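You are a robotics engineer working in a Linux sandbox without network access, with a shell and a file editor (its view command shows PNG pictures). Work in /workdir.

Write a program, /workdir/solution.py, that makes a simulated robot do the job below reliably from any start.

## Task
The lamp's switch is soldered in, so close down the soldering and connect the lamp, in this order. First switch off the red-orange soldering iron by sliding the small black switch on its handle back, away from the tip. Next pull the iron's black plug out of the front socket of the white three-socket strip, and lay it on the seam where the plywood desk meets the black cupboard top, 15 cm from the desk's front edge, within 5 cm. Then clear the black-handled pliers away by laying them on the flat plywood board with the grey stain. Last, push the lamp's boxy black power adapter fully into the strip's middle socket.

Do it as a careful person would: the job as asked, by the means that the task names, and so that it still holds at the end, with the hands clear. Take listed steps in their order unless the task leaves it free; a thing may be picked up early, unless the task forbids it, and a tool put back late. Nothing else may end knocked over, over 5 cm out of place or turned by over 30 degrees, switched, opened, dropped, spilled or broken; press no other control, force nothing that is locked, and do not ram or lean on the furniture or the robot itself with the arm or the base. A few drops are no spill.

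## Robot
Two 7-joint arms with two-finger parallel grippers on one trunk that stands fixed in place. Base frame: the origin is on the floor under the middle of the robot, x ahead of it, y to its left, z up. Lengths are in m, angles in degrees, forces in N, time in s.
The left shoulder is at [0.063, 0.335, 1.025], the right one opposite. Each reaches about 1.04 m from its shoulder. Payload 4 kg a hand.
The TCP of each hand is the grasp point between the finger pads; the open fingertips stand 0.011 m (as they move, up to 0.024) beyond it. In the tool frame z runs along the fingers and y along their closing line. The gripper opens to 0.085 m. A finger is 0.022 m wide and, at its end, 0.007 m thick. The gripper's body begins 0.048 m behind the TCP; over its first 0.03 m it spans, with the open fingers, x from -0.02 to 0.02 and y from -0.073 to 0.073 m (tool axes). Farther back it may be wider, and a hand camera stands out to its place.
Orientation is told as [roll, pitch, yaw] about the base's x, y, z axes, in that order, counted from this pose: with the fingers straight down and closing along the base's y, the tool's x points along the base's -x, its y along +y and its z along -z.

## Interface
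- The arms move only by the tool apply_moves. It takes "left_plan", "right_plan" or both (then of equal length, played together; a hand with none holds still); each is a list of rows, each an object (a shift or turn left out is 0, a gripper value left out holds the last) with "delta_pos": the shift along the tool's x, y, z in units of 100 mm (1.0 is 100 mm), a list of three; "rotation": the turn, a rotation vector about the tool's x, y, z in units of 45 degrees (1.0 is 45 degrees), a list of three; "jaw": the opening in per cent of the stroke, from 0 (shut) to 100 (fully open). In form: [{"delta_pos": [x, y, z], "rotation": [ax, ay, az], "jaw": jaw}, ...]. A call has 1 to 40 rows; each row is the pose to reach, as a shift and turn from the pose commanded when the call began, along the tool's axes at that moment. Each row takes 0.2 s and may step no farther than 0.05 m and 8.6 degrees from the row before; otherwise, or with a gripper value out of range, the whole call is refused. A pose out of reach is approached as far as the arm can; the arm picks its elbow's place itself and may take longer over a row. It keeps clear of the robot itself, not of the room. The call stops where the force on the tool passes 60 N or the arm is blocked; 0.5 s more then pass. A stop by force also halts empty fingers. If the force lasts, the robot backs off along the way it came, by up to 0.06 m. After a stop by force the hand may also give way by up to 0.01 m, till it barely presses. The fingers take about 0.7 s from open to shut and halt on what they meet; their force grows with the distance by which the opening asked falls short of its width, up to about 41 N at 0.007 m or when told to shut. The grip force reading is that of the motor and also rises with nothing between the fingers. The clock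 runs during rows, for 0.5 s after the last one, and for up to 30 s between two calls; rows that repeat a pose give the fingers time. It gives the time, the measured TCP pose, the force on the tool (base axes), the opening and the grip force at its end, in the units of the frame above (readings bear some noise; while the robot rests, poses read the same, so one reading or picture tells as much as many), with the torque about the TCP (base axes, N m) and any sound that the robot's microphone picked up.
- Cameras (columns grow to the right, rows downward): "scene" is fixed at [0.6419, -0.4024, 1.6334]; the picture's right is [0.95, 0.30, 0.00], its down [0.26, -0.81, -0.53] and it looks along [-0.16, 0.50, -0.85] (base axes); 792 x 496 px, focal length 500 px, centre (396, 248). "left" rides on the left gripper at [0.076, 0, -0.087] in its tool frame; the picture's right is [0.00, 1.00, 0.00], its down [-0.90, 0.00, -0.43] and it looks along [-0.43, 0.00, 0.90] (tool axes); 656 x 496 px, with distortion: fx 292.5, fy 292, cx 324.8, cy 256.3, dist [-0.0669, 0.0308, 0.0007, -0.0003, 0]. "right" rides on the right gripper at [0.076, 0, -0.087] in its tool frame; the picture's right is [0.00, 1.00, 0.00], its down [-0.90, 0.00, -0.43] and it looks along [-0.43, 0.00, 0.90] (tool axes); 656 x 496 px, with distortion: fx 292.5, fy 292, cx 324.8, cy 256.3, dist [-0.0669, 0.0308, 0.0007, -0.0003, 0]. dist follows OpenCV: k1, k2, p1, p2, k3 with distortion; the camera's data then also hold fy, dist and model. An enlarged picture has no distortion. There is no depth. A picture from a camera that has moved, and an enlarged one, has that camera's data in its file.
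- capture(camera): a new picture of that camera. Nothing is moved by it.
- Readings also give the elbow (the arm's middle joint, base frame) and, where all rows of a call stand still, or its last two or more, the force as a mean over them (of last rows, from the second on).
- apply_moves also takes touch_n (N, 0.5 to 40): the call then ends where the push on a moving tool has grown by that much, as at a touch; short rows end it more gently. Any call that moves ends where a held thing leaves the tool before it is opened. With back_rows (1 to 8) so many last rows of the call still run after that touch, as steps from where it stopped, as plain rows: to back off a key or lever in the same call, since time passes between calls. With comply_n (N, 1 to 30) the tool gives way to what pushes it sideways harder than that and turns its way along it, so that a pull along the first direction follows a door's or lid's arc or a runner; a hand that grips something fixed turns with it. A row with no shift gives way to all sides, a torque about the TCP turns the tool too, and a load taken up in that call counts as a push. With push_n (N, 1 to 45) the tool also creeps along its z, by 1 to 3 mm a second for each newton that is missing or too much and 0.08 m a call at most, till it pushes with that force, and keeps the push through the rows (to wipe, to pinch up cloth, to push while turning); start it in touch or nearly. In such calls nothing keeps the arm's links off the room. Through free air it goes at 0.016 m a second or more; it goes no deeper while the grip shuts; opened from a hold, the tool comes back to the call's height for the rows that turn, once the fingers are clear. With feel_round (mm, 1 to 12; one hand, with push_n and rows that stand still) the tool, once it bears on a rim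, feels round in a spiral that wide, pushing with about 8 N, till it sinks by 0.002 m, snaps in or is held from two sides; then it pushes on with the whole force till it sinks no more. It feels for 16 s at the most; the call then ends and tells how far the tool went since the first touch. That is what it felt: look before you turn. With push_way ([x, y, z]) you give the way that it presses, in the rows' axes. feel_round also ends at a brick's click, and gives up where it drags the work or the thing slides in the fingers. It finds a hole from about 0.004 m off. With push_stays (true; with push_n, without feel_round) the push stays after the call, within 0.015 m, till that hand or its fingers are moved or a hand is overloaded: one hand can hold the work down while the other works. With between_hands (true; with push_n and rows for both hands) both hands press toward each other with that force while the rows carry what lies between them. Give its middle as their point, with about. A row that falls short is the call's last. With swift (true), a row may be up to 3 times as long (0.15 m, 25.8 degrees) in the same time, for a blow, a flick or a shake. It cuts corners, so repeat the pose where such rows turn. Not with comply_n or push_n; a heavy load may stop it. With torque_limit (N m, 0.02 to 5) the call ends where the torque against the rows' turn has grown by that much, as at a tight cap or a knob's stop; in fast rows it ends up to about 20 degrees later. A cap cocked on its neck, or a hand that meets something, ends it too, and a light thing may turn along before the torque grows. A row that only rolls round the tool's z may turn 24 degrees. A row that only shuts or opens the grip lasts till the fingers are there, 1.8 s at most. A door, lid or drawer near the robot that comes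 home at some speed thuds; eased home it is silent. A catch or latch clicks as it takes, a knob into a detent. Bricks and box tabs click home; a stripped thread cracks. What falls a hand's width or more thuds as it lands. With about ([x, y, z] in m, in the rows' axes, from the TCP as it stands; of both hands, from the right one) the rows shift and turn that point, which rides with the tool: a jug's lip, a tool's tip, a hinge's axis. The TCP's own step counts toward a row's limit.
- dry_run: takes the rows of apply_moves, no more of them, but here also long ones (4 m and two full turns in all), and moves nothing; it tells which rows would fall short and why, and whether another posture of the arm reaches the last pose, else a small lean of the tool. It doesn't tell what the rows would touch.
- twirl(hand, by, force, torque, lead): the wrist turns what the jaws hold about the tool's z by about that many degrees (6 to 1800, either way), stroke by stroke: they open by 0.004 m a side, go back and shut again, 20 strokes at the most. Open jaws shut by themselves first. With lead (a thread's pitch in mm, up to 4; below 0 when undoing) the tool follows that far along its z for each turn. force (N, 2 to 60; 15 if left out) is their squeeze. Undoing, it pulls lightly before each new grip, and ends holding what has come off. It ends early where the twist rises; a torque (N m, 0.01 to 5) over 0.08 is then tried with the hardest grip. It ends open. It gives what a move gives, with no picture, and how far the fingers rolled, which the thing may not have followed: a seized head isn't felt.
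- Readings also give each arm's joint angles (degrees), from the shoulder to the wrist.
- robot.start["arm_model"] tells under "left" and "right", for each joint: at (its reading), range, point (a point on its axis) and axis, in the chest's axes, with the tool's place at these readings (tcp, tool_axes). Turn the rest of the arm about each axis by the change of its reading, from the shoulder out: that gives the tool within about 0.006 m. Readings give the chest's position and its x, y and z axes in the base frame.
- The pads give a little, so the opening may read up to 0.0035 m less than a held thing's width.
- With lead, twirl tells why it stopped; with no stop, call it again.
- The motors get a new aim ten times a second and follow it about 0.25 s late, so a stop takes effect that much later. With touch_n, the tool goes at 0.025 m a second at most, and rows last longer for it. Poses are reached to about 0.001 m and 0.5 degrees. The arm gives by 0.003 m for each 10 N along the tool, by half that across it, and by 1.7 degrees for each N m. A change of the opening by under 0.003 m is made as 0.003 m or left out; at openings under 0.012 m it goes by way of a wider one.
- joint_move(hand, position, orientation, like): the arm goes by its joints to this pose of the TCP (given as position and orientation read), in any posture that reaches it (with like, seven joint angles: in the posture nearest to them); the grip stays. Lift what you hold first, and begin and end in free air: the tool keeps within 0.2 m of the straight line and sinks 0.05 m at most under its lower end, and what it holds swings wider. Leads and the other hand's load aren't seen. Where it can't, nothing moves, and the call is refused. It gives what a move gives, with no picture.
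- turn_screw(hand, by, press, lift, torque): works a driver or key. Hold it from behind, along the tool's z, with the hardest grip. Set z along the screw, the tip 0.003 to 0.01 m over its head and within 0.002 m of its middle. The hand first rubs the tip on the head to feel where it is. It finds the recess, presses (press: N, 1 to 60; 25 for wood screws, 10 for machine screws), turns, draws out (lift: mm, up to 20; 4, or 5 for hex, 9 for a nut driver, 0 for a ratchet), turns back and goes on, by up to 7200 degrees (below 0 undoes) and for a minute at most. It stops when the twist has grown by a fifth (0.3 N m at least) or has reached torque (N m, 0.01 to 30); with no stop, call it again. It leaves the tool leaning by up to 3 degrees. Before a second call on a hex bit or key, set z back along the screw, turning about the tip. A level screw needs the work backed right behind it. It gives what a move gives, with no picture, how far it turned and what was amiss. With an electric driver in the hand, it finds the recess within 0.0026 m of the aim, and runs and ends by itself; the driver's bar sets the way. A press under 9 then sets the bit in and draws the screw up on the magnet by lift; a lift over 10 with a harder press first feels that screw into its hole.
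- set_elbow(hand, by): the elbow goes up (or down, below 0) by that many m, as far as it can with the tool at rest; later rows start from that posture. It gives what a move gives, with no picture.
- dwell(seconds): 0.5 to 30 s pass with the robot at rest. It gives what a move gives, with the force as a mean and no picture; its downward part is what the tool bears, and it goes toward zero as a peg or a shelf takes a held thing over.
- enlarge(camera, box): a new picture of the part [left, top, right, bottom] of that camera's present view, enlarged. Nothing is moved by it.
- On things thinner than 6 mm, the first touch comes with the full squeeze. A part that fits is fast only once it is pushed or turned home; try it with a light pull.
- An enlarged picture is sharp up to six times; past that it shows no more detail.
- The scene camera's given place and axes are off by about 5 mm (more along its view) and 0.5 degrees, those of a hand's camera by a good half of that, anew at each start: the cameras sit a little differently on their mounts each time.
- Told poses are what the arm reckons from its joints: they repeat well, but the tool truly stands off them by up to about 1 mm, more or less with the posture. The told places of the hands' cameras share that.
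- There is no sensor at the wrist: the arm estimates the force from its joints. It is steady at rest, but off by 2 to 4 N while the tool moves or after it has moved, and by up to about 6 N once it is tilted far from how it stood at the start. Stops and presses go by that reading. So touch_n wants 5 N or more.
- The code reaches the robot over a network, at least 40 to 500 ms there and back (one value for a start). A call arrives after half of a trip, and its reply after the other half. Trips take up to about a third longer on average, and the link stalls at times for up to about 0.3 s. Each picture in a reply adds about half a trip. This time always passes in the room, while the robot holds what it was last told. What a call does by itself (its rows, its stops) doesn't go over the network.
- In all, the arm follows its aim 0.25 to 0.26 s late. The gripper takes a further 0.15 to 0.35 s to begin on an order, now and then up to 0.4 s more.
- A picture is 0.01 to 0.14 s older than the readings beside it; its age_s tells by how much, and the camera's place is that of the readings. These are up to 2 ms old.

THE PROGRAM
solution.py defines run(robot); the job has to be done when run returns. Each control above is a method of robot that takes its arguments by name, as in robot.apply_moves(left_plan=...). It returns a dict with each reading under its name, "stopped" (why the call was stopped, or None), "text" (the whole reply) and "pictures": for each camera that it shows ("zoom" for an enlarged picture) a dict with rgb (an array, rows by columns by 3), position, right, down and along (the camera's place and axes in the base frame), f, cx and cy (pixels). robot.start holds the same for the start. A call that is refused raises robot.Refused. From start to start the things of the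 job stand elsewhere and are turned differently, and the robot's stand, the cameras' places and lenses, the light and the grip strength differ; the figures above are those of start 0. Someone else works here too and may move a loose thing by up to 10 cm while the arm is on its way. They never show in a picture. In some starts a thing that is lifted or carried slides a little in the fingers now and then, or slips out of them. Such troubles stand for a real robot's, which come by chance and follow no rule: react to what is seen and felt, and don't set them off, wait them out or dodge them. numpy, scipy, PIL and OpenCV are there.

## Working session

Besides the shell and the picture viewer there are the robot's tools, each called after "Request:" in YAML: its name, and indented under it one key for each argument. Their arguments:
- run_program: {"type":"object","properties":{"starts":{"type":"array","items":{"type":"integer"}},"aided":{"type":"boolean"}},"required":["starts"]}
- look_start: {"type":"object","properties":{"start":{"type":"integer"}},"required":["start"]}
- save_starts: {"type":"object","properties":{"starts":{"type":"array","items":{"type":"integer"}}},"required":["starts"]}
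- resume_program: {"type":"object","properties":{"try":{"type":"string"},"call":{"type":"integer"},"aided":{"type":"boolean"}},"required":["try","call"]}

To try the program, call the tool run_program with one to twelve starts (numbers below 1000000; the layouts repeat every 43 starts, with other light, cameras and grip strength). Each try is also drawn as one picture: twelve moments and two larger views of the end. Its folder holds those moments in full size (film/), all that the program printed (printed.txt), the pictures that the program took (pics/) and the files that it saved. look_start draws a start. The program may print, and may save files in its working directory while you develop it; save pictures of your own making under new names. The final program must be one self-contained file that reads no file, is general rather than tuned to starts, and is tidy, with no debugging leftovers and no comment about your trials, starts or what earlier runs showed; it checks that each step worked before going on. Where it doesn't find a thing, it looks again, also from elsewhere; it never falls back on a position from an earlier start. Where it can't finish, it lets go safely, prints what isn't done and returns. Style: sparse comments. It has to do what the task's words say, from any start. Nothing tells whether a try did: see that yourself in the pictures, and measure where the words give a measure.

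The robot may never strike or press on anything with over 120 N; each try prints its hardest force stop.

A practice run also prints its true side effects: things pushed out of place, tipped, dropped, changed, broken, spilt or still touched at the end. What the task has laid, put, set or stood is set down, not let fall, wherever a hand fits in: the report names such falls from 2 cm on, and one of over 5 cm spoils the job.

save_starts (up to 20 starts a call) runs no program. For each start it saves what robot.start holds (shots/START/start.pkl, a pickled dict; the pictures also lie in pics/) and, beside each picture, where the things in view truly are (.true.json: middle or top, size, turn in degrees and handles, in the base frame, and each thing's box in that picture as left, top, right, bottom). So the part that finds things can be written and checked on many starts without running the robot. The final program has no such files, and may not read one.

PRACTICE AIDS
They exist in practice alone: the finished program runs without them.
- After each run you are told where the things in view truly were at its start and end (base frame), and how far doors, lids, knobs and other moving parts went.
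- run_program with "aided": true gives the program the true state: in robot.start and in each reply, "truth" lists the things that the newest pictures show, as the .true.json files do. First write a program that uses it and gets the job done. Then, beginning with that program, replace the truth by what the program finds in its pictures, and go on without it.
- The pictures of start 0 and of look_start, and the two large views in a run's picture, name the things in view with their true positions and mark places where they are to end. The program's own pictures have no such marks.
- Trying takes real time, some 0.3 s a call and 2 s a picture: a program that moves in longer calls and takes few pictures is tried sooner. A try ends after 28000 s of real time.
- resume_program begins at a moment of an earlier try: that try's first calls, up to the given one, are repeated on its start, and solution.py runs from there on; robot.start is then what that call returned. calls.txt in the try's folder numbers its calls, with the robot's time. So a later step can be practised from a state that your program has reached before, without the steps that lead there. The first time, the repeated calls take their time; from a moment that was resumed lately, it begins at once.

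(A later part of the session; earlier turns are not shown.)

View /workdir/dev/m1.png

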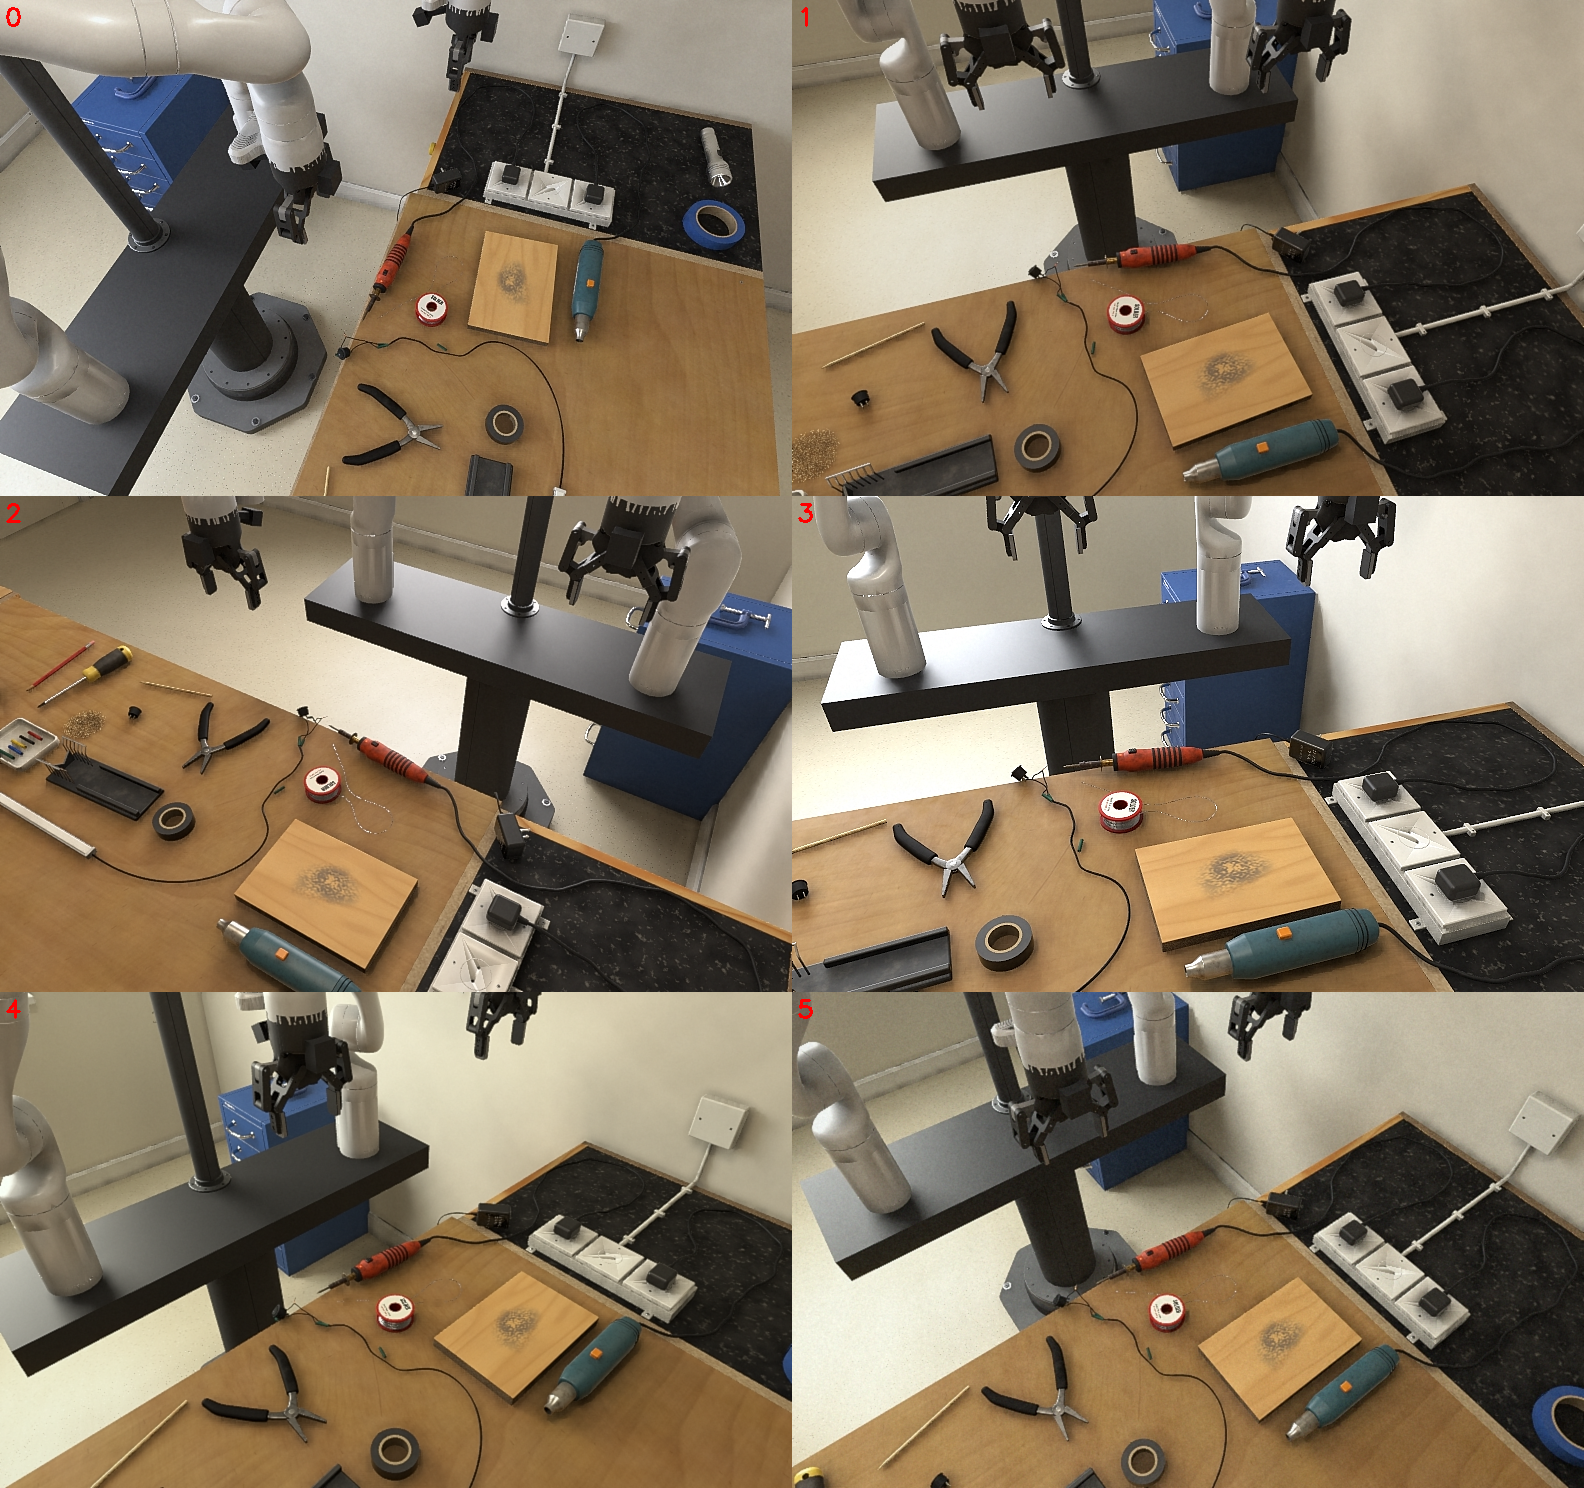

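View /workdir/dev/m2.png

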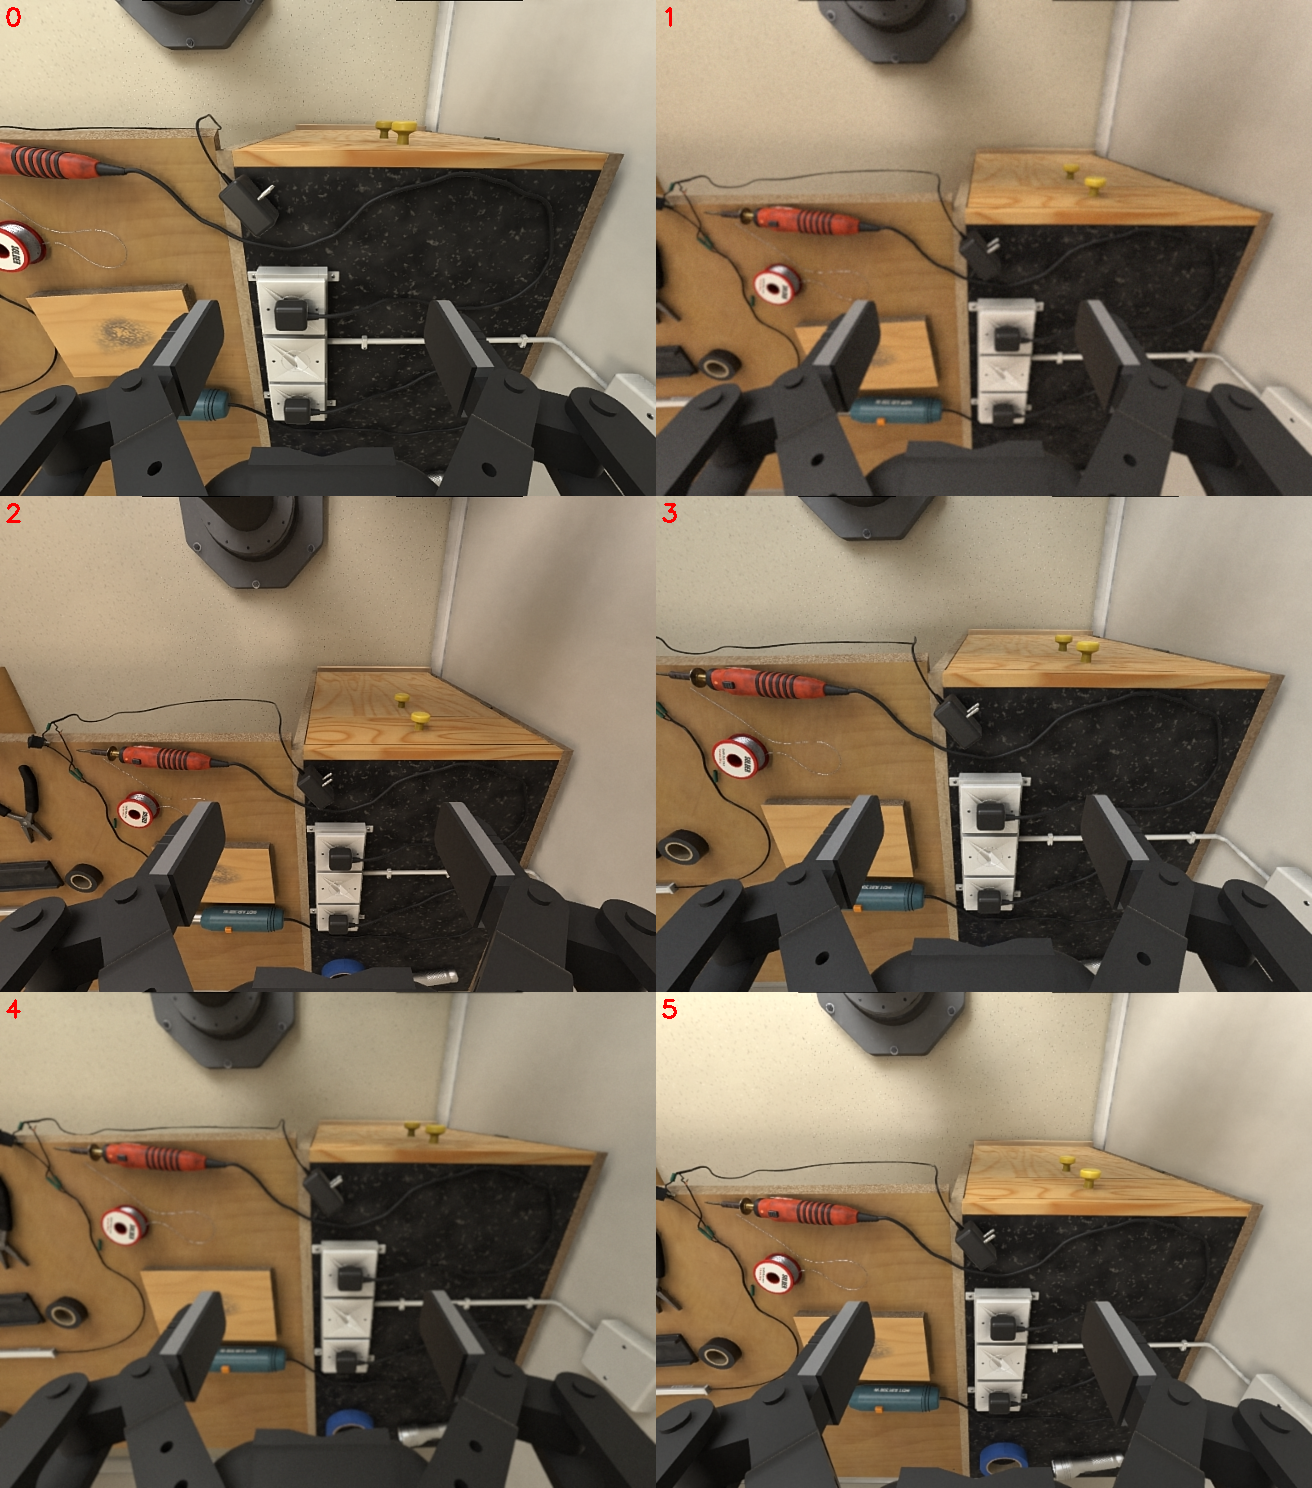

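```bash
cd /workdir; cat > dev/base.py <<'E'
import numpy as np, cv2, pickle
from scipy.spatial.transform import Rotation as Rot
R0 = np.diag([-1.0, 1.0, -1.0])
def rpy(r, p, y):
    return Rot.from_euler('xyz', [r, p, y], degrees=True).as_matrix() @ R0
def to_rpy(R):
    return Rot.from_matrix(R @ R0).as_euler('xyz', degrees=True)
class Bot:
    def __init__(s, robot):
        s.r = robot; s.last = dict(robot.start); s.n = 0
    def upd(s, o):
        s.last.update(o); return o
    def pose(s, h):
        return np.array(s.last[h + '_position'], float), rpy(*s.last[h + '_orientation'])
    def rows(s, h, p, R=None, jaw=None, step=0.04, turn=8.0):
        p0, Rc = s.pose(h)
        R = Rc if R is None else R
        d = Rc.T @ (np.array(p) - p0); w = Rot.from_matrix(Rc.T @ R).as_rotvec(degrees=True)
        n = int(max(1, np.ceil(np.linalg.norm(d) / step), np.ceil(np.linalg.norm(w) / turn)))
        out = []
        for i in range(1, n + 1):
            row = {'delta_pos': list(map(float, d * i / n / 0.1)), 'rotation': list(map(float, w * i / n / 45))}
            if jaw is not None: row['jaw'] = jaw
            out.append(row)
        return out
    def move(s, h, p, R=None, jaw=None, step=0.04, turn=8.0, hold=1, **kw):
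        rows = s.rows(h, p, R, jaw, step, turn)
        rows += [rows[-1]] * hold
        o = s.upd(s.r.apply_moves(**{h + '_plan': rows}, **kw))
        print(h, 'to', np.round(p, 4), '->', o[h + '_position'], o[h + '_orientation'], 'F', o[h + '_force'], 'w', o[h + '_grip_width'], o['stopped'], list(o['pictures']))
        return o
    def jaw(s, h, j, n=1):
        o = s.upd(s.r.apply_moves(**{h + '_plan': [{'jaw': j}] * n}))
        print(h, 'jaw', j, o[h + '_grip_width'], o[h + '_grip_force'], o[h + '_force'], o['stopped'])
        return o
    def save(s, name, pic, extra=None):
        pickle.dump(dict(pic=pic, state={k: v for k, v in s.last.items() if k not in ('pictures',)}, extra=extra), open(f'{name}.pkl', 'wb'))
        cv2.imwrite(f'{name}.png', np.ascontiguousarray(pic['rgb'][:, :, ::-1]))
    def cap(s, cam, name=None):
        o = s.upd(s.r.capture(camera=cam)); pic = o['pictures'][cam]
        if name: s.save(name, pic)
        return pic
    def zoom(s, cam, pic, P, half, name=None):
        c = np.array(P) - pic['position']
        x = c @ pic['right'] / (c @ pic['along']); y = c @ pic['down'] / (c @ pic['along'])
        u, v = pic['cx'] + pic['f'] * x, pic['cy'] + pic['f'] * y
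        o = s.upd(s.r.enlarge(camera=cam, box=[int(u - half), int(v - half * .75), int(u + half), int(v + half * .75)]))
        z = o['pictures']['zoom']
        if name: s.save(name, z)
        return z
def look_pose(P, dist, R, off=0.0):
    along = R @ np.array([-0.43, 0, 0.903]); down = R @ np.array([-0.903, 0, -0.43])
    cam = np.array(P) - dist * (along + off * down) / np.hypot(1, off)
    return cam - R @ np.array([0.076, 0, -0.087])
E
cat > dev/ex1.py <<'E'
def run(robot):
    b = Bot(robot)
    A = [0.516, 0.325, 0.77]
    R = rpy(0, 0, 0)
    o = b.move('left', look_pose(A, 0.2, R, -0.3), R)
    print(o['text']); print(o.keys())
    pic = b.cap('left', 'ad0'); z = b.zoom('left', pic, A, 80, 'ad0z')
    print({k: (v if k != 'rgb' else v.shape) for k, v in z.items()})
    R = rpy(0, 0, -58) @ Rot.from_euler('y', 0, degrees=True).as_matrix()
    for i, (yaw, tilt) in enumerate([(-58, 20), (32, 20), (-122, 20)]):
        R = rpy(0, -tilt, yaw)
        b.move('left', look_pose(A, 0.22, R, -0.1), R)
        pic = b.cap('left', f'ad{i+1}'); b.zoom('left', pic, A, 70, f'ad{i+1}z')
    S = [0.745, 0.36, 0.78]
    R = rpy(0, 0, 0)
    b.move('left', look_pose(S, 0.2, R, -0.4), R)
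    pic = b.cap('left', 'so0'); b.zoom('left', pic, S, 80, 'so0z')
    P = [0.655, 0.36, 0.79]
    b.move('left', look_pose(P, 0.2, R, -0.1), R)
    pic = b.cap('left', 'pl0'); b.zoom('left', pic, P, 80, 'pl0z')
    b.move('left', [0.5, 0.42, 1.0], R)
    I = [0.468, 0.046, 0.784]
    b.move('right', look_pose(I, 0.2, R, -0.4), R)
    pic = b.cap('right', 'ir0'); b.zoom('right', pic, I, 60, 'ir0z')
    R2 = rpy(0, -25, 0)
    b.move('right', look_pose(I, 0.2, R2, 0), R2)
    pic = b.cap('right', 'ir1'); b.zoom('right', pic, I, 60, 'ir1z')
    Q = [0.573, -0.199, 0.756]
    b.move('right', look_pose(Q, 0.25, R, -0.4), R)
    pic = b.cap('right', 'pi0'); b.zoom('right', pic, Q, 140, 'pi0z')
E
cat dev/base.py dev/ex1.py > solution.py
```

```text
(no output)
```

Request:
run_program:
  starts: [0]
  aided: true

```text
start 0: the program ran to its end; ended at 33 s after 28 calls; force stops 0; side effects: none; picture: runs/003_start0/film.png
truly, at the start (base frame, m): soldering iron switch middle [0.468, 0.046, 0.784], slid to 0.007 (shut 0.0, open 0.007); soldering iron plug middle [0.655, 0.36, 0.783], turned 180.0 degrees; flat-nose pliers middle [0.573, -0.199, 0.756], turned -90.0 degrees; plywood offcut middle [0.716, 0.11, 0.759], turned -86.0 degrees; lamp power adapter middle [0.516, 0.325, 0.77], turned -58.0 degrees; socket middle [0.745, 0.36, 0.776], turned 180.0 degrees; soldering iron cord middle [0.576, 0.486, 0.757]; soldering iron middle [0.47, 0.061, 0.766], turned -96.0 degrees; wired switch rocker middle [0.442, -0.129, 0.765], turned to -8.0 degrees (shut -8.0, open 8.0); wired rocker switch middle [0.448, -0.122, 0.759], turned -36.0 degrees; lamp return wire middle [0.483, -0.089, 0.754]; switch wire middle [0.485, -0.094, 0.755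]; supply return wire middle [0.431, -0.107, 0.737]; threaded heat-shrink sleeve middle [0.509, -0.09, 0.757], turned -147.0 degrees; threaded heat-shrink sleeve middle [0.505, -0.086, 0.753], turned -164.0 degrees; lamp lead fork middle [0.527, -0.071, 0.756], turned -131.0 degrees
truly, at the end (base frame, m): soldering iron plug middle [0.655, 0.36, 0.783], turned 180.0 degrees; flat-nose pliers middle [0.573, -0.199, 0.756], turned -90.0 degrees; plywood offcut middle [0.716, 0.11, 0.759], turned -86.0 degrees; lamp power adapter middle [0.516, 0.325, 0.77], turned -58.0 degrees; socket middle [0.745, 0.36, 0.776], turned 180.0 degrees; pliers handle middle [0.568, -0.26, 0.755], turned to 41.0 degrees (shut 0.0, open 44.0); insulating tape middle [0.75, -0.16, 0.759], turned -90.0 degrees; loose heat-shrink sleeve middle [0.613, -0.056, 0.752], turned -18.0 degrees; lamp lead middle [0.736, -0.081, 0.752]; threaded heat-shrink sleeve middle [0.509, -0.09, 0.757], turned -147.0 degrees; lamp lead fork middle [0.527, -0.071, 0.756], turned -131.0 degrees; soldering iron rest middle [0.75, -0.321, 0.777], turned -86.0 degrees; threaded heat-shrink sleeve middle [0.505, -0.086, 0.753], turned -164.0 degrees; switch wire middle [0.485, -0.094, 0.755]; lamp return wire middle [0.483, -0.089, 0.754]; wired switch rocker middle [0.442, -0.129, 0.765], turned to -8.0 degrees (shut -8.0, open 8.0)
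truly, parts that move: soldering iron switch slides from 0 (shut) to 7 (open) mm: 7 at the start, 7 to 7 on the way, 7 at the end; wired switch rocker turns from -8 (shut) to 8 (open) degrees: -8 at the start, -8 to -8 on the way, -8 at the end; heat gun switch slides from 0 (shut) to 9 (open) mm: 0 at the start, 0 to 0 on the way, 0 at the end; pliers handle turns from 0 (shut) to 44 (open) degrees: 41 at the start, 41 to 41 on the way, 41 at the end
0.0851 None []
t: 1.6
left_position: [0.5615, 0.3245, 0.8804]
left_orientation: [0.0, 0.1, -0.1]
left_force: [-0.6, 0.7, 1.5]
left_wrist_torque: [-0.13, -0.07, -0.09]
left_grip_width: 0.0851
left_grip_force: 0.0
left_joint angles: [30.6, 43.1, 51.8, 90.6, -36.4, 64.6, -150.0]
left_elbow: [0.3148, 0.188, 1.3291]
right_position: [0.3762, -0.0136, 1.0186]
right_orientation: [0.0, 0.0, 0.0]
right_force: [0.3, -0.1, 0.0]
right_wrist_torque: [0.08, 0.03, -0.04]
right_grip_width: 0.0851
right_grip_force: 0.0
right_joint angles: [43.3, 20.4, -2.3, 86.5, 0.8, 73.1, 134.3]
right_elbow: [0.17, -0.2338, 1.4191]
left joints allow a turn about the tool's z of: [360.0, -40.0]
chest position: [0.0001, 0.0001, 1.0248]
chest axes: [[1.0, -0.0001, 0.0], [0.0001, 1.0, 0.0], [0.0, 0.0, 1.0]]
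dict_keys(['stopped', 'text', 't', 'left_position', 'left_orientation', 'left_force', 'left_wrist_torque', 'left_grip_width', 'left_grip_force', 'left_joint angles', 'left_elbow', 'right_position', 'right_orientation', 'right_force', 'right_wrist_torque', 'right_grip_width', 'right_grip_force', 'right_joint angles', 'right_elbow', "left joints allow a turn about the tool's z of", 'chest position', 'chest axes', 'truth', 'pictures'])
{'position': array([0.4857, 0.3252, 0.9677]), 'right': array([ 1.8e-03,  1.0e+00, -7.0e-04]), 'down': array([ 0.9029, -0.0013,  0.4298]), 'along': array([ 0.4298, -0.0014, -0.9029]), 'f': 1175.3, 'cx': 331.0, 'cy': 612.6, 'age_s': 0.019, 'rgb': (502, 656, 3)}
left to [0.4951 0.3585 0.8834] -> [0.495, 0.3583, 0.8842] [0.1, -20.2, -58.0] F [0.8, 1.5, 2.8] w 0.0851 None []
left to [0.4825 0.3041 0.8834] -> [0.4829, 0.3043, 0.8831] [0.0, -20.0, 32.2] F [-0.6, 0.3, 2.6] w 0.0851 None []
left to [0.5369 0.3585 0.8834] -> [0.5365, 0.3592, 0.8825] [-0.1, -19.8, -122.0] F [-1.2, -0.4, 1.5] w 0.0851 None []
left to [0.8082 0.36   0.8926] -> [0.7788, 0.3594, 0.891] [-2.1, -1.6, -12.8] F [-1.7, -0.1, 1.4] w 0.0851 None []
left to [0.6634 0.36   0.8913] -> [0.6628, 0.3591, 0.8912] [0.0, 0.1, 0.2] F [-0.4, 0.1, 1.2] w 0.0851 None []
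left to [0.5  0.42 1.  ] -> [0.5001, 0.4207, 1.0] [-0.1, -0.3, -0.3] F [0.6, 0.9, 1.5] w 0.0851 None []
right to [0.5312 0.046  0.8966] -> [0.5315, 0.0456, 0.8965] [0.0, 0.1, 0.0] F [-0.9, -1.6, 1.3] w 0.0851 None []
right to [0.4194 0.046  0.8646] -> [0.4185, 0.0468, 0.8648] [0.3, -24.9, -0.2] F [1.1, -0.6, 0.7] w 0.0851 None []
right to [ 0.633  -0.199   0.9185] -> [0.6333, -0.199, 0.9201] [-0.3, -0.3, 0.3] F [-0.9, -0.9, 0.6] w 0.0851 None []
```

```bash
cd /workdir; ls runs/003_start0 runs/003_start0/pics | head -80; cat runs/003_start0/calls.txt | head -20; cat > dev/grid.py <<'E'
import sys,cv2,numpy as np
out=sys.argv[1]; n=int(sys.argv[2]); fs=sys.argv[3:]
ims=[]
for f in fs:
    im=cv2.imread(f); 
    c=np.zeros((496,656,3),np.uint8); sc=min(656/im.shape[1],496/im.shape[0]); im=cv2.resize(im,None,fx=sc,fy=sc,interpolation=cv2.INTER_AREA)[:496,:656]; c[:im.shape[0],:im.shape[1]]=im
    cv2.putText(c,f.split('/')[-1],(5,20),0,0.6,(0,0,255),2); ims.append(c)
while len(ims)%n: ims.append(ims[0]*0)
cv2.imwrite(out,np.vstack([np.hstack(ims[i:i+n]) for i in range(0,len(ims),n)]))
E
cd runs/003_start0; python3 ../../dev/grid.py ../../dev/m1.png 2 ad0z.png ad1z.png ad2z.png ad3z.png;  python3 ../../dev/grid.py ../../dev/m2.png 2 so0z.png pl0z.png ir0z.png ir1z.png pi0z.png so0.png
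```

```text
runs/003_start0:
ad0.pkl
ad0.png
ad0z.pkl
ad0z.png
ad1.pkl
ad1.png
ad1z.pkl
ad1z.png
ad2.pkl
ad2.png
ad2z.pkl
ad2z.png
ad3.pkl
ad3.png
ad3z.pkl
ad3z.png
calls.txt
film
film.png
ir0.pkl
ir0.png
ir0z.pkl
ir0z.png
ir1.pkl
ir1.png
ir1z.pkl
ir1z.png
pi0.pkl
pi0.png
pi0z.pkl
pi0z.png
pics
pl0.pkl
pl0.png
pl0z.pkl
pl0z.png
printed.txt
so0.pkl
so0.png
so0z.pkl
so0z.png
solution.py

runs/003_start0/pics:
000_left.json
000_left.png
000_right.json
000_right.png
000_scene.json
000_scene.png
002_left.json
002_left.png
003_zoom.json
003_zoom.png
005_left.json
005_left.png
006_zoom.json
006_zoom.png
009_left.json
009_left.png
010_zoom.json
010_zoom.png
013_left.json
013_left.png
014_zoom.json
014_zoom.png
016_left.json
016_left.png
017_zoom.json
017_zoom.png
020_left.json
020_left.png
021_zoom.json
021_zoom.png
025_right.json
025_right.png
026_zoom.json
026_zoom.png
028_right.json
1 1.6 s apply_moves
2 1.8 s capture
3 2.1 s enlarge
4 4.7 s apply_moves
5 4.8 s capture
6 5.1 s enlarge
7 8.5 s apply_moves
8 8.7 s capture
9 8.9 s enlarge
10 13.9 s apply_moves
11 14.1 s capture
12 14.4 s enlarge
13 18.6 s apply_moves
14 18.8 s capture
15 19.0 s enlarge
16 21.6 s apply_moves
17 21.8 s capture
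18 22.1 s enlarge
19 24.2 s apply_moves
20 26.3 s apply_moves
```

View /workdir/dev/m1.png

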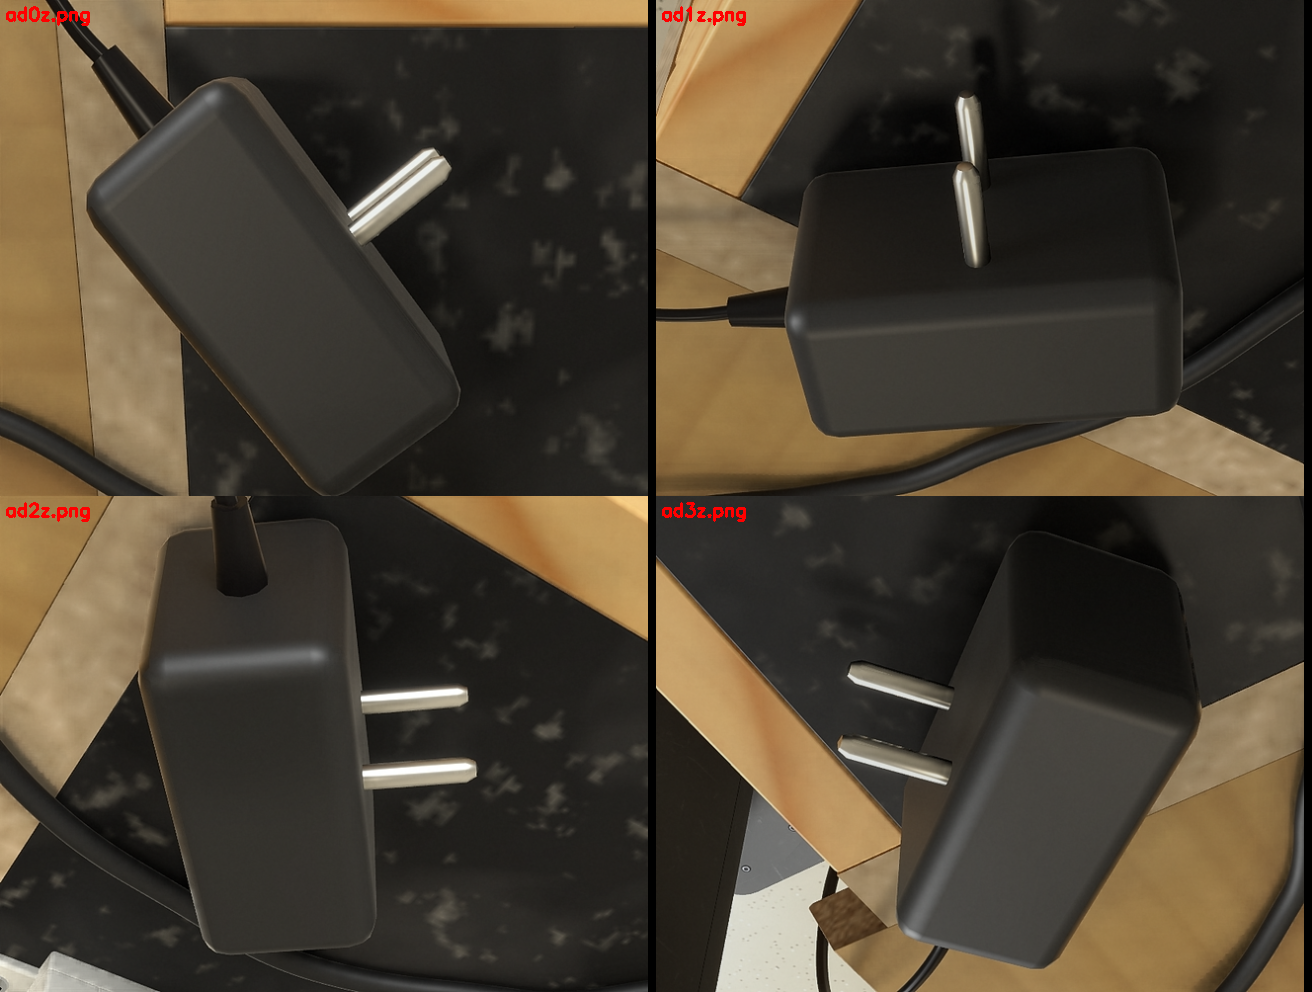

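View /workdir/dev/m2.png

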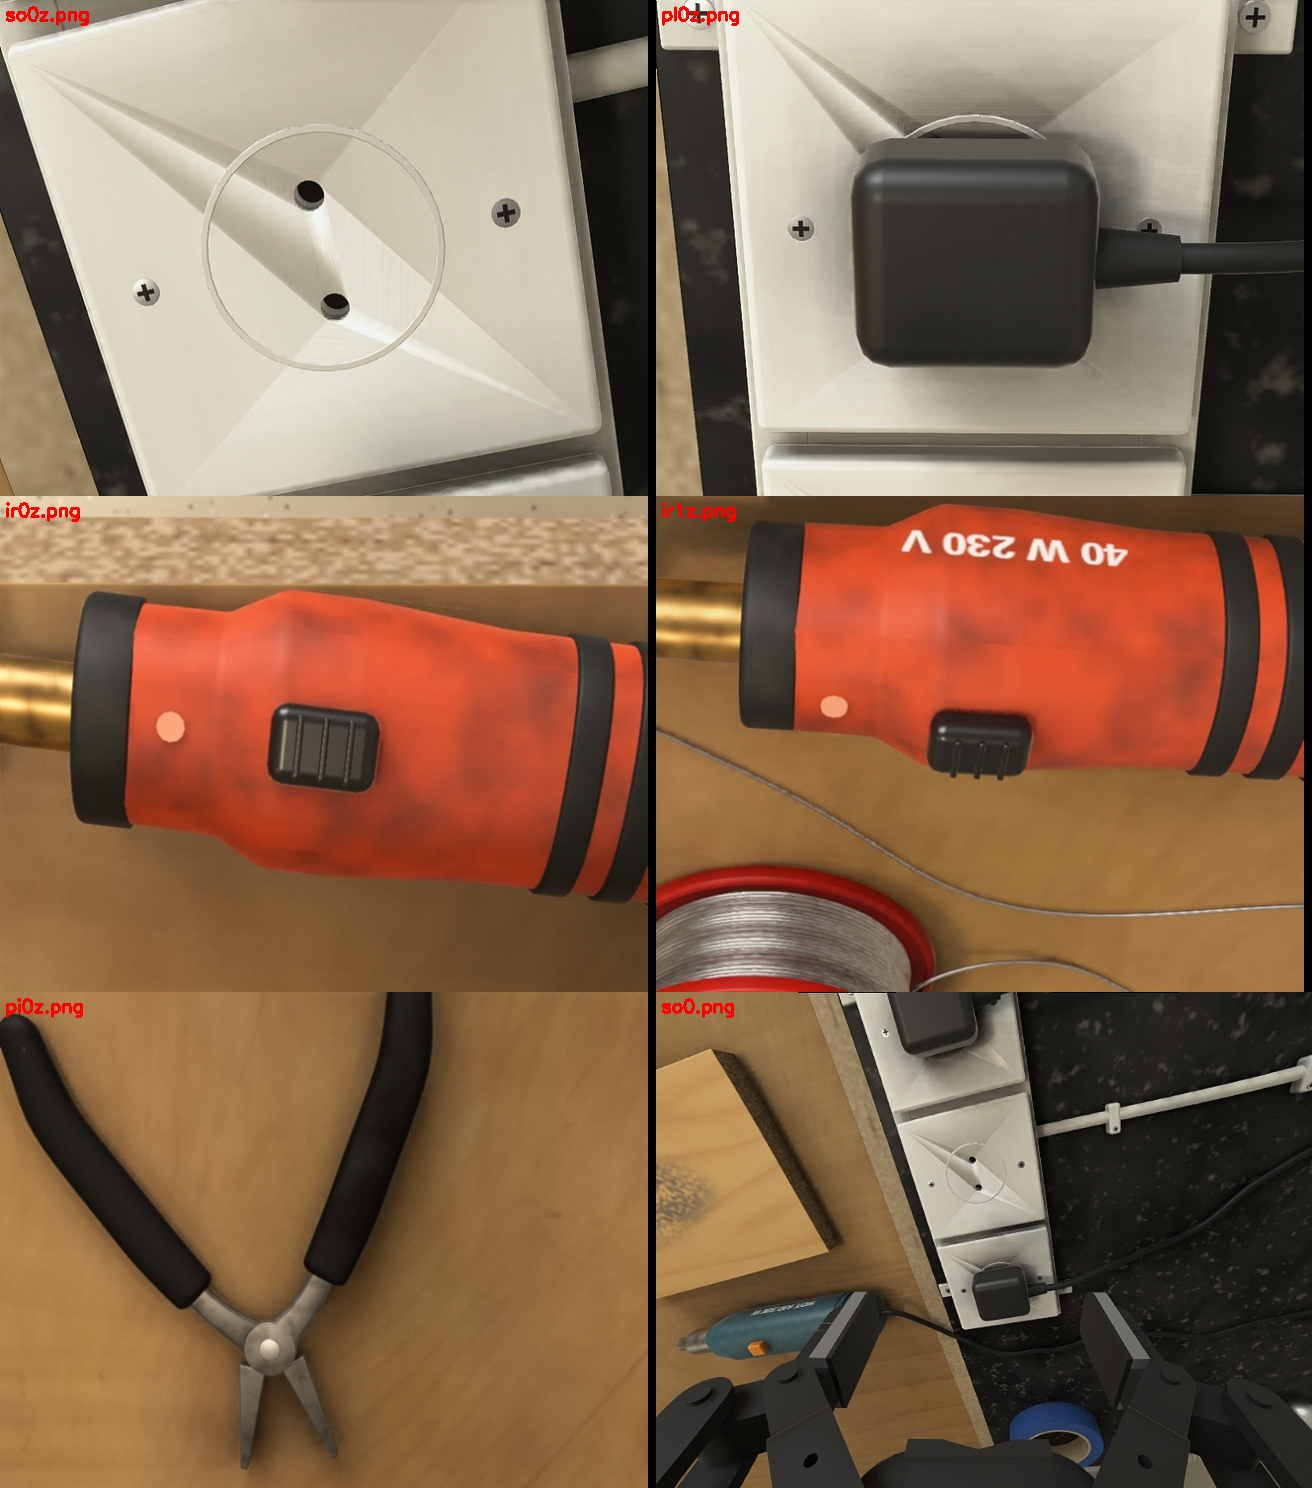

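```bash
cd /workdir; cat >> dev/base.py <<'E'
UP = np.array([0, 0, 1.0])
def unit(v):
    v = np.array(v, float); return v / np.linalg.norm(v)
def frame(z, x):
    z = unit(z); x = unit(np.array(x) - z * (z @ np.array(x))); return np.column_stack([x, np.cross(z, x), z])
def hdir(a):
    return np.array([np.cos(np.radians(a)), np.sin(np.radians(a)), 0])
def sc(a): return np.sin(np.radians(a)), np.cos(np.radians(a))
def truth(b, name):
    for t in b.last['truth']:
        if t['name'] == name: return t
def scene_zoom(b, P, half, name):
    return b.zoom('scene', b.r.start['pictures']['scene'] if 'scene' in b.r.start['pictures'] else b.cap('scene'), P, half, name)
E
cat > dev/ex2.py <<'E'
def run(robot):
    b = Bot(robot)
    R = rpy(0, 0, 0)
    # fingertip lengths
    P = np.array([0.52, -0.02, 0.80])
    b.move('right', [0.62, -0.12, 0.95], R, jaw=0)
    b.move('right', [0.65, -0.13, 0.79], R)
    o = b.move('right', [0.65, -0.13, 0.76], R, step=0.002, touch_n=6, hold=0); print(o['text'])
    b.move('right', [0.65, -0.13, 0.80], R, jaw=35)
    o = b.move('right', [0.65, -0.13, 0.76], R, step=0.002, touch_n=6, hold=0)
    b.move('right', [0.65, -0.13, 0.80], R, jaw=72)
    o = b.move('right', [0.65, -0.13, 0.755], R, step=0.002, touch_n=6, hold=0)
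    b.move('right', [0.6, -0.13, 0.95], R, jaw=0)
    sw = np.array([0.468, 0.046, 0.784]); back = unit([0.11, 0.99, 0])
    g = sw + back * 0.08; g[2] = 0.778
    s, c = sc(35)
    RL = frame(-back * s - UP * c, back)
    b.move('left', g - RL[:, 2] * 0.08, RL, jaw=60)
    b.move('left', g, RL, step=0.02)
    b.jaw('left', 0)
    RR = rpy(0, 0, -6)
    p = sw - back * (0.005 + 0.007 + 0.004); p[2] = 0.83
    b.move('right', p + [0, 0, 0.05], RR)
    b.move('right', p, RR)
    scene_zoom(b, sw, 90, 's1')
    pic = b.cap('right', 'r1'); b.zoom('right', pic, sw, 80, 'r1z')
    pic = b.cap('left', 'l1'); b.zoom('left', pic, sw, 80, 'l1z')
    p[2] = 0.7835 + 0.024
    b.move('right', p, RR)
    pic = b.cap('right', 'r2'); b.zoom('right', pic, sw, 80, 'r2z')
    print(truth(b, 'soldering iron switch'))
    for k in range(7):
        b.move('right', p + back * 0.002 * (k + 1), RR, hold=2)
        pic = b.cap('right'); print(truth(b, 'soldering iron switch'))
    b.zoom('right', pic, sw, 80, 'r3z')
    b.move('right', p + back * 0.008 + UP * 0.05, RR)
    pic = b.cap('right', 'r4'); b.zoom('right', pic, sw, 80, 'r4z')
    b.jaw('left', 60)
    b.move('left', g - RL[:, 2] * 0.08, RL)
    b.move('right', [0.45, -0.2, 1.0], R, jaw=100)
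    # plug
    RP = rpy(0, 0, -90)
    pl = np.array([0.655, 0.36, 0.804])
    b.move('left', pl + UP * 0.08, RP, jaw=70)
    pic = b.cap('left', 'l2')
    b.move('left', pl + UP * 0.002, RP, step=0.02)
    b.jaw('left', 0)
    pic = b.cap('left', 'l3')
    for k in range(6):
        b.move('left', pl + UP * (0.002 + 0.005 * (k + 1)), RP, step=0.003, hold=2)
    b.move('left', pl + UP * 0.06, RP)
    pic = b.cap('left', 'l4'); print(truth(b, 'soldering iron plug'))
    scene_zoom(b, pl, 90, 's2')
E
cat dev/base.py dev/ex2.py > solution.py
```

```text
(no output)
```

Request:
run_program:
  starts: [0]
  aided: true

```text
start 0: the program ran to its end; ended at 70 s after 56 calls; force stops 0; side effects: soldering iron plug is still touched; picture: runs/004_start0/film.png
truly, at the start (base frame, m): soldering iron switch middle [0.468, 0.046, 0.784], slid to 0.007 (shut 0.0, open 0.007); soldering iron plug middle [0.655, 0.36, 0.783], turned 180.0 degrees; flat-nose pliers middle [0.573, -0.199, 0.756], turned -90.0 degrees; plywood offcut middle [0.716, 0.11, 0.759], turned -86.0 degrees; lamp power adapter middle [0.516, 0.325, 0.77], turned -58.0 degrees; socket middle [0.745, 0.36, 0.776], turned 180.0 degrees; soldering iron cord middle [0.576, 0.486, 0.757]; soldering iron middle [0.47, 0.061, 0.766], turned -96.0 degrees; wired switch rocker middle [0.442, -0.129, 0.765], turned to -8.0 degrees (shut -8.0, open 8.0); wired rocker switch middle [0.448, -0.122, 0.759], turned -36.0 degrees; lamp return wire middle [0.483, -0.089, 0.754]; switch wire middle [0.485, -0.094, 0.755]; supply return wire middle [0.431, -0.107, 0.737]; threaded heat-shrink sleeve middle [0.509, -0.09, 0.757], turned -147.0 degrees; threaded heat-shrink sleeve middle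 [0.505, -0.086, 0.753], turned -164.0 degrees; lamp lead fork middle [0.527, -0.071, 0.756], turned -131.0 degrees
truly, at the end (base frame, m): soldering iron switch middle [0.469, 0.053, 0.784], slid to -0.0 (shut 0.0, open 0.007); soldering iron plug middle [0.655, 0.361, 0.842], turned -180.0 degrees; flat-nose pliers middle [0.573, -0.199, 0.756], turned -90.0 degrees; plywood offcut middle [0.716, 0.11, 0.759], turned -86.0 degrees; lamp power adapter middle [0.516, 0.325, 0.77], turned -58.0 degrees; socket middle [0.745, 0.36, 0.776], turned 180.0 degrees; soldering iron cord middle [0.576, 0.483, 0.767]; heat gun plug middle [0.835, 0.36, 0.783], turned 180.0 degrees; wired switch rocker middle [0.442, -0.129, 0.765], turned to -8.0 degrees (shut -8.0, open 8.0); wired rocker switch middle [0.448, -0.122, 0.759], turned -36.0 degrees; switch wire middle [0.485, -0.094, 0.755]; lamp return wire middle [0.483, -0.089, 0.754]; twisted wire joint middle [0.433, -0.088, 0.751], turned 134.0 degrees; threaded heat-shrink sleeve middle [0.509, -0.09, 0.757], turned -147.0 degrees; pliers handle middle [0.568, -0.26, 0.755], turned to 41.0 degrees (shut 0.0, open 44.0); threaded heat-shrink sleeve middle [0.505, -0.086, 0.753], turned -164.0 degrees
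truly, parts that move: soldering iron switch slides from 0 (shut) to 7 (open) mm: 7 at the start, -0 to 7 on the way, -0 at the end; wired switch rocker turns from -8 (shut) to 8 (open) degrees: -8 at the start, -8 to -8 on the way, -8 at the end; pliers handle turns from 0 (shut) to 44 (open) degrees: 41 at the start, 41 to 41 on the way, 41 at the end; pine drawer slides from 0 (shut) to 360 (open) mm: 0 at the start, 0 to 0 on the way, 0 at the end
tch', 'centre': [0.469, 0.053, 0.784], 'moves': 'slides', 'axis': [-0.11, -0.99, 0.01], 'now': -0.0, 'shut_open': [0.0, 0.007]}
right to [0.4673 0.04   0.8075] -> [0.4671, 0.0393, 0.8067] [-0.1, 0.0, -6.1] F [-0.3, 0.1, 0.3] w 0.0 None []
{'name': 'soldering iron switch', 'centre': [0.469, 0.053, 0.784], 'moves': 'slides', 'axis': [-0.1, -0.99, 0.01], 'now': -0.0, 'shut_open': [0.0, 0.007]}
right to [0.4676 0.042  0.8075] -> [0.4685, 0.0417, 0.8073] [-0.2, 0.0, -6.1] F [-1.9, -2.9, 0.0] w 0.0 None []
{'name': 'soldering iron switch', 'centre': [0.469, 0.054, 0.784], 'moves': 'slides', 'axis': [-0.1, -0.99, 0.01], 'now': -0.0, 'shut_open': [0.0, 0.007]}
right to [0.4678 0.044  0.8075] -> [0.468, 0.0427, 0.8073] [-0.3, 0.0, -6.2] F [-2.0, -4.8, 0.7] w 0.0 None []
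{'name': 'soldering iron switch', 'centre': [0.469, 0.054, 0.784], 'moves': 'slides', 'axis': [-0.11, -0.99, 0.01], 'now': -0.0, 'shut_open': [0.0, 0.007]}
right to [0.4671 0.038  0.8575] -> [0.467, 0.0398, 0.8581] [0.4, -0.1, -5.5] F [-1.4, 0.3, 0.5] w 0.0 None []
left jaw 60 0.0513 0.0 [0.9, -0.1, 1.1] None
left to [0.4819 0.1711 0.8435] -> [0.482, 0.1714, 0.8434] [0.2, -35.0, -96.4] F [0.0, -1.3, 1.1] w 0.0513 None []
right to [ 0.45 -0.2   1.  ] -> [0.4489, -0.2012, 0.9998] [0.4, -0.2, -0.2] F [0.1, -0.4, -0.5] w 0.0851 None []
left to [0.655 0.36  0.884] -> [0.6553, 0.3607, 0.8836] [-0.2, -0.1, -89.9] F [-0.3, 0.5, 2.1] w 0.06 None []
left to [0.655 0.36  0.806] -> [0.6551, 0.3599, 0.8057] [0.1, 0.0, -90.0] F [-0.1, 1.4, 1.2] w 0.06 None []
left jaw 0 0.0361 40.8 [-1.0, 1.6, 1.3] None
left to [0.655 0.36  0.811] -> [0.6548, 0.3599, 0.8061] [0.1, 0.0, -90.0] F [1.7, 1.6, -8.0] w 0.0361 None []
left to [0.655 0.36  0.816] -> [0.6545, 0.3598, 0.8093] [-0.2, -0.1, -90.0] F [2.2, 1.0, -20.8] w 0.0361 None []
left to [0.655 0.36  0.821] -> [0.6559, 0.3603, 0.8327] [0.1, -0.1, -90.0] F [1.3, 0.5, 0.2] w 0.0361 None []
left to [0.655 0.36  0.826] -> [0.6553, 0.3599, 0.826] [0.1, -0.1, -90.0] F [0.5, 0.4, 0.8] w 0.0361 None []
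left to [0.655 0.36  0.831] -> [0.6549, 0.3598, 0.8308] [0.0, 0.4, -90.0] F [0.6, 1.3, -0.6] w 0.0361 None []
left to [0.655 0.36  0.836] -> [0.6549, 0.3597, 0.8359] [0.1, -0.1, -90.0] F [-0.4, 2.2, -0.1] w 0.0361 None []
left to [0.655 0.36  0.864] -> [0.6549, 0.3607, 0.8651] [0.1, -0.1, -90.0] F [-0.2, 1.2, -0.7] w 0.0361 None []
{'name': 'soldering iron plug', 'centre': [0.655, 0.361, 0.842], 'size': [0.036, 0.04, 0.042], 'yaw': -180.0, 'tilt': 0, 'foot_top_z': [0.821, 0.863]}
```

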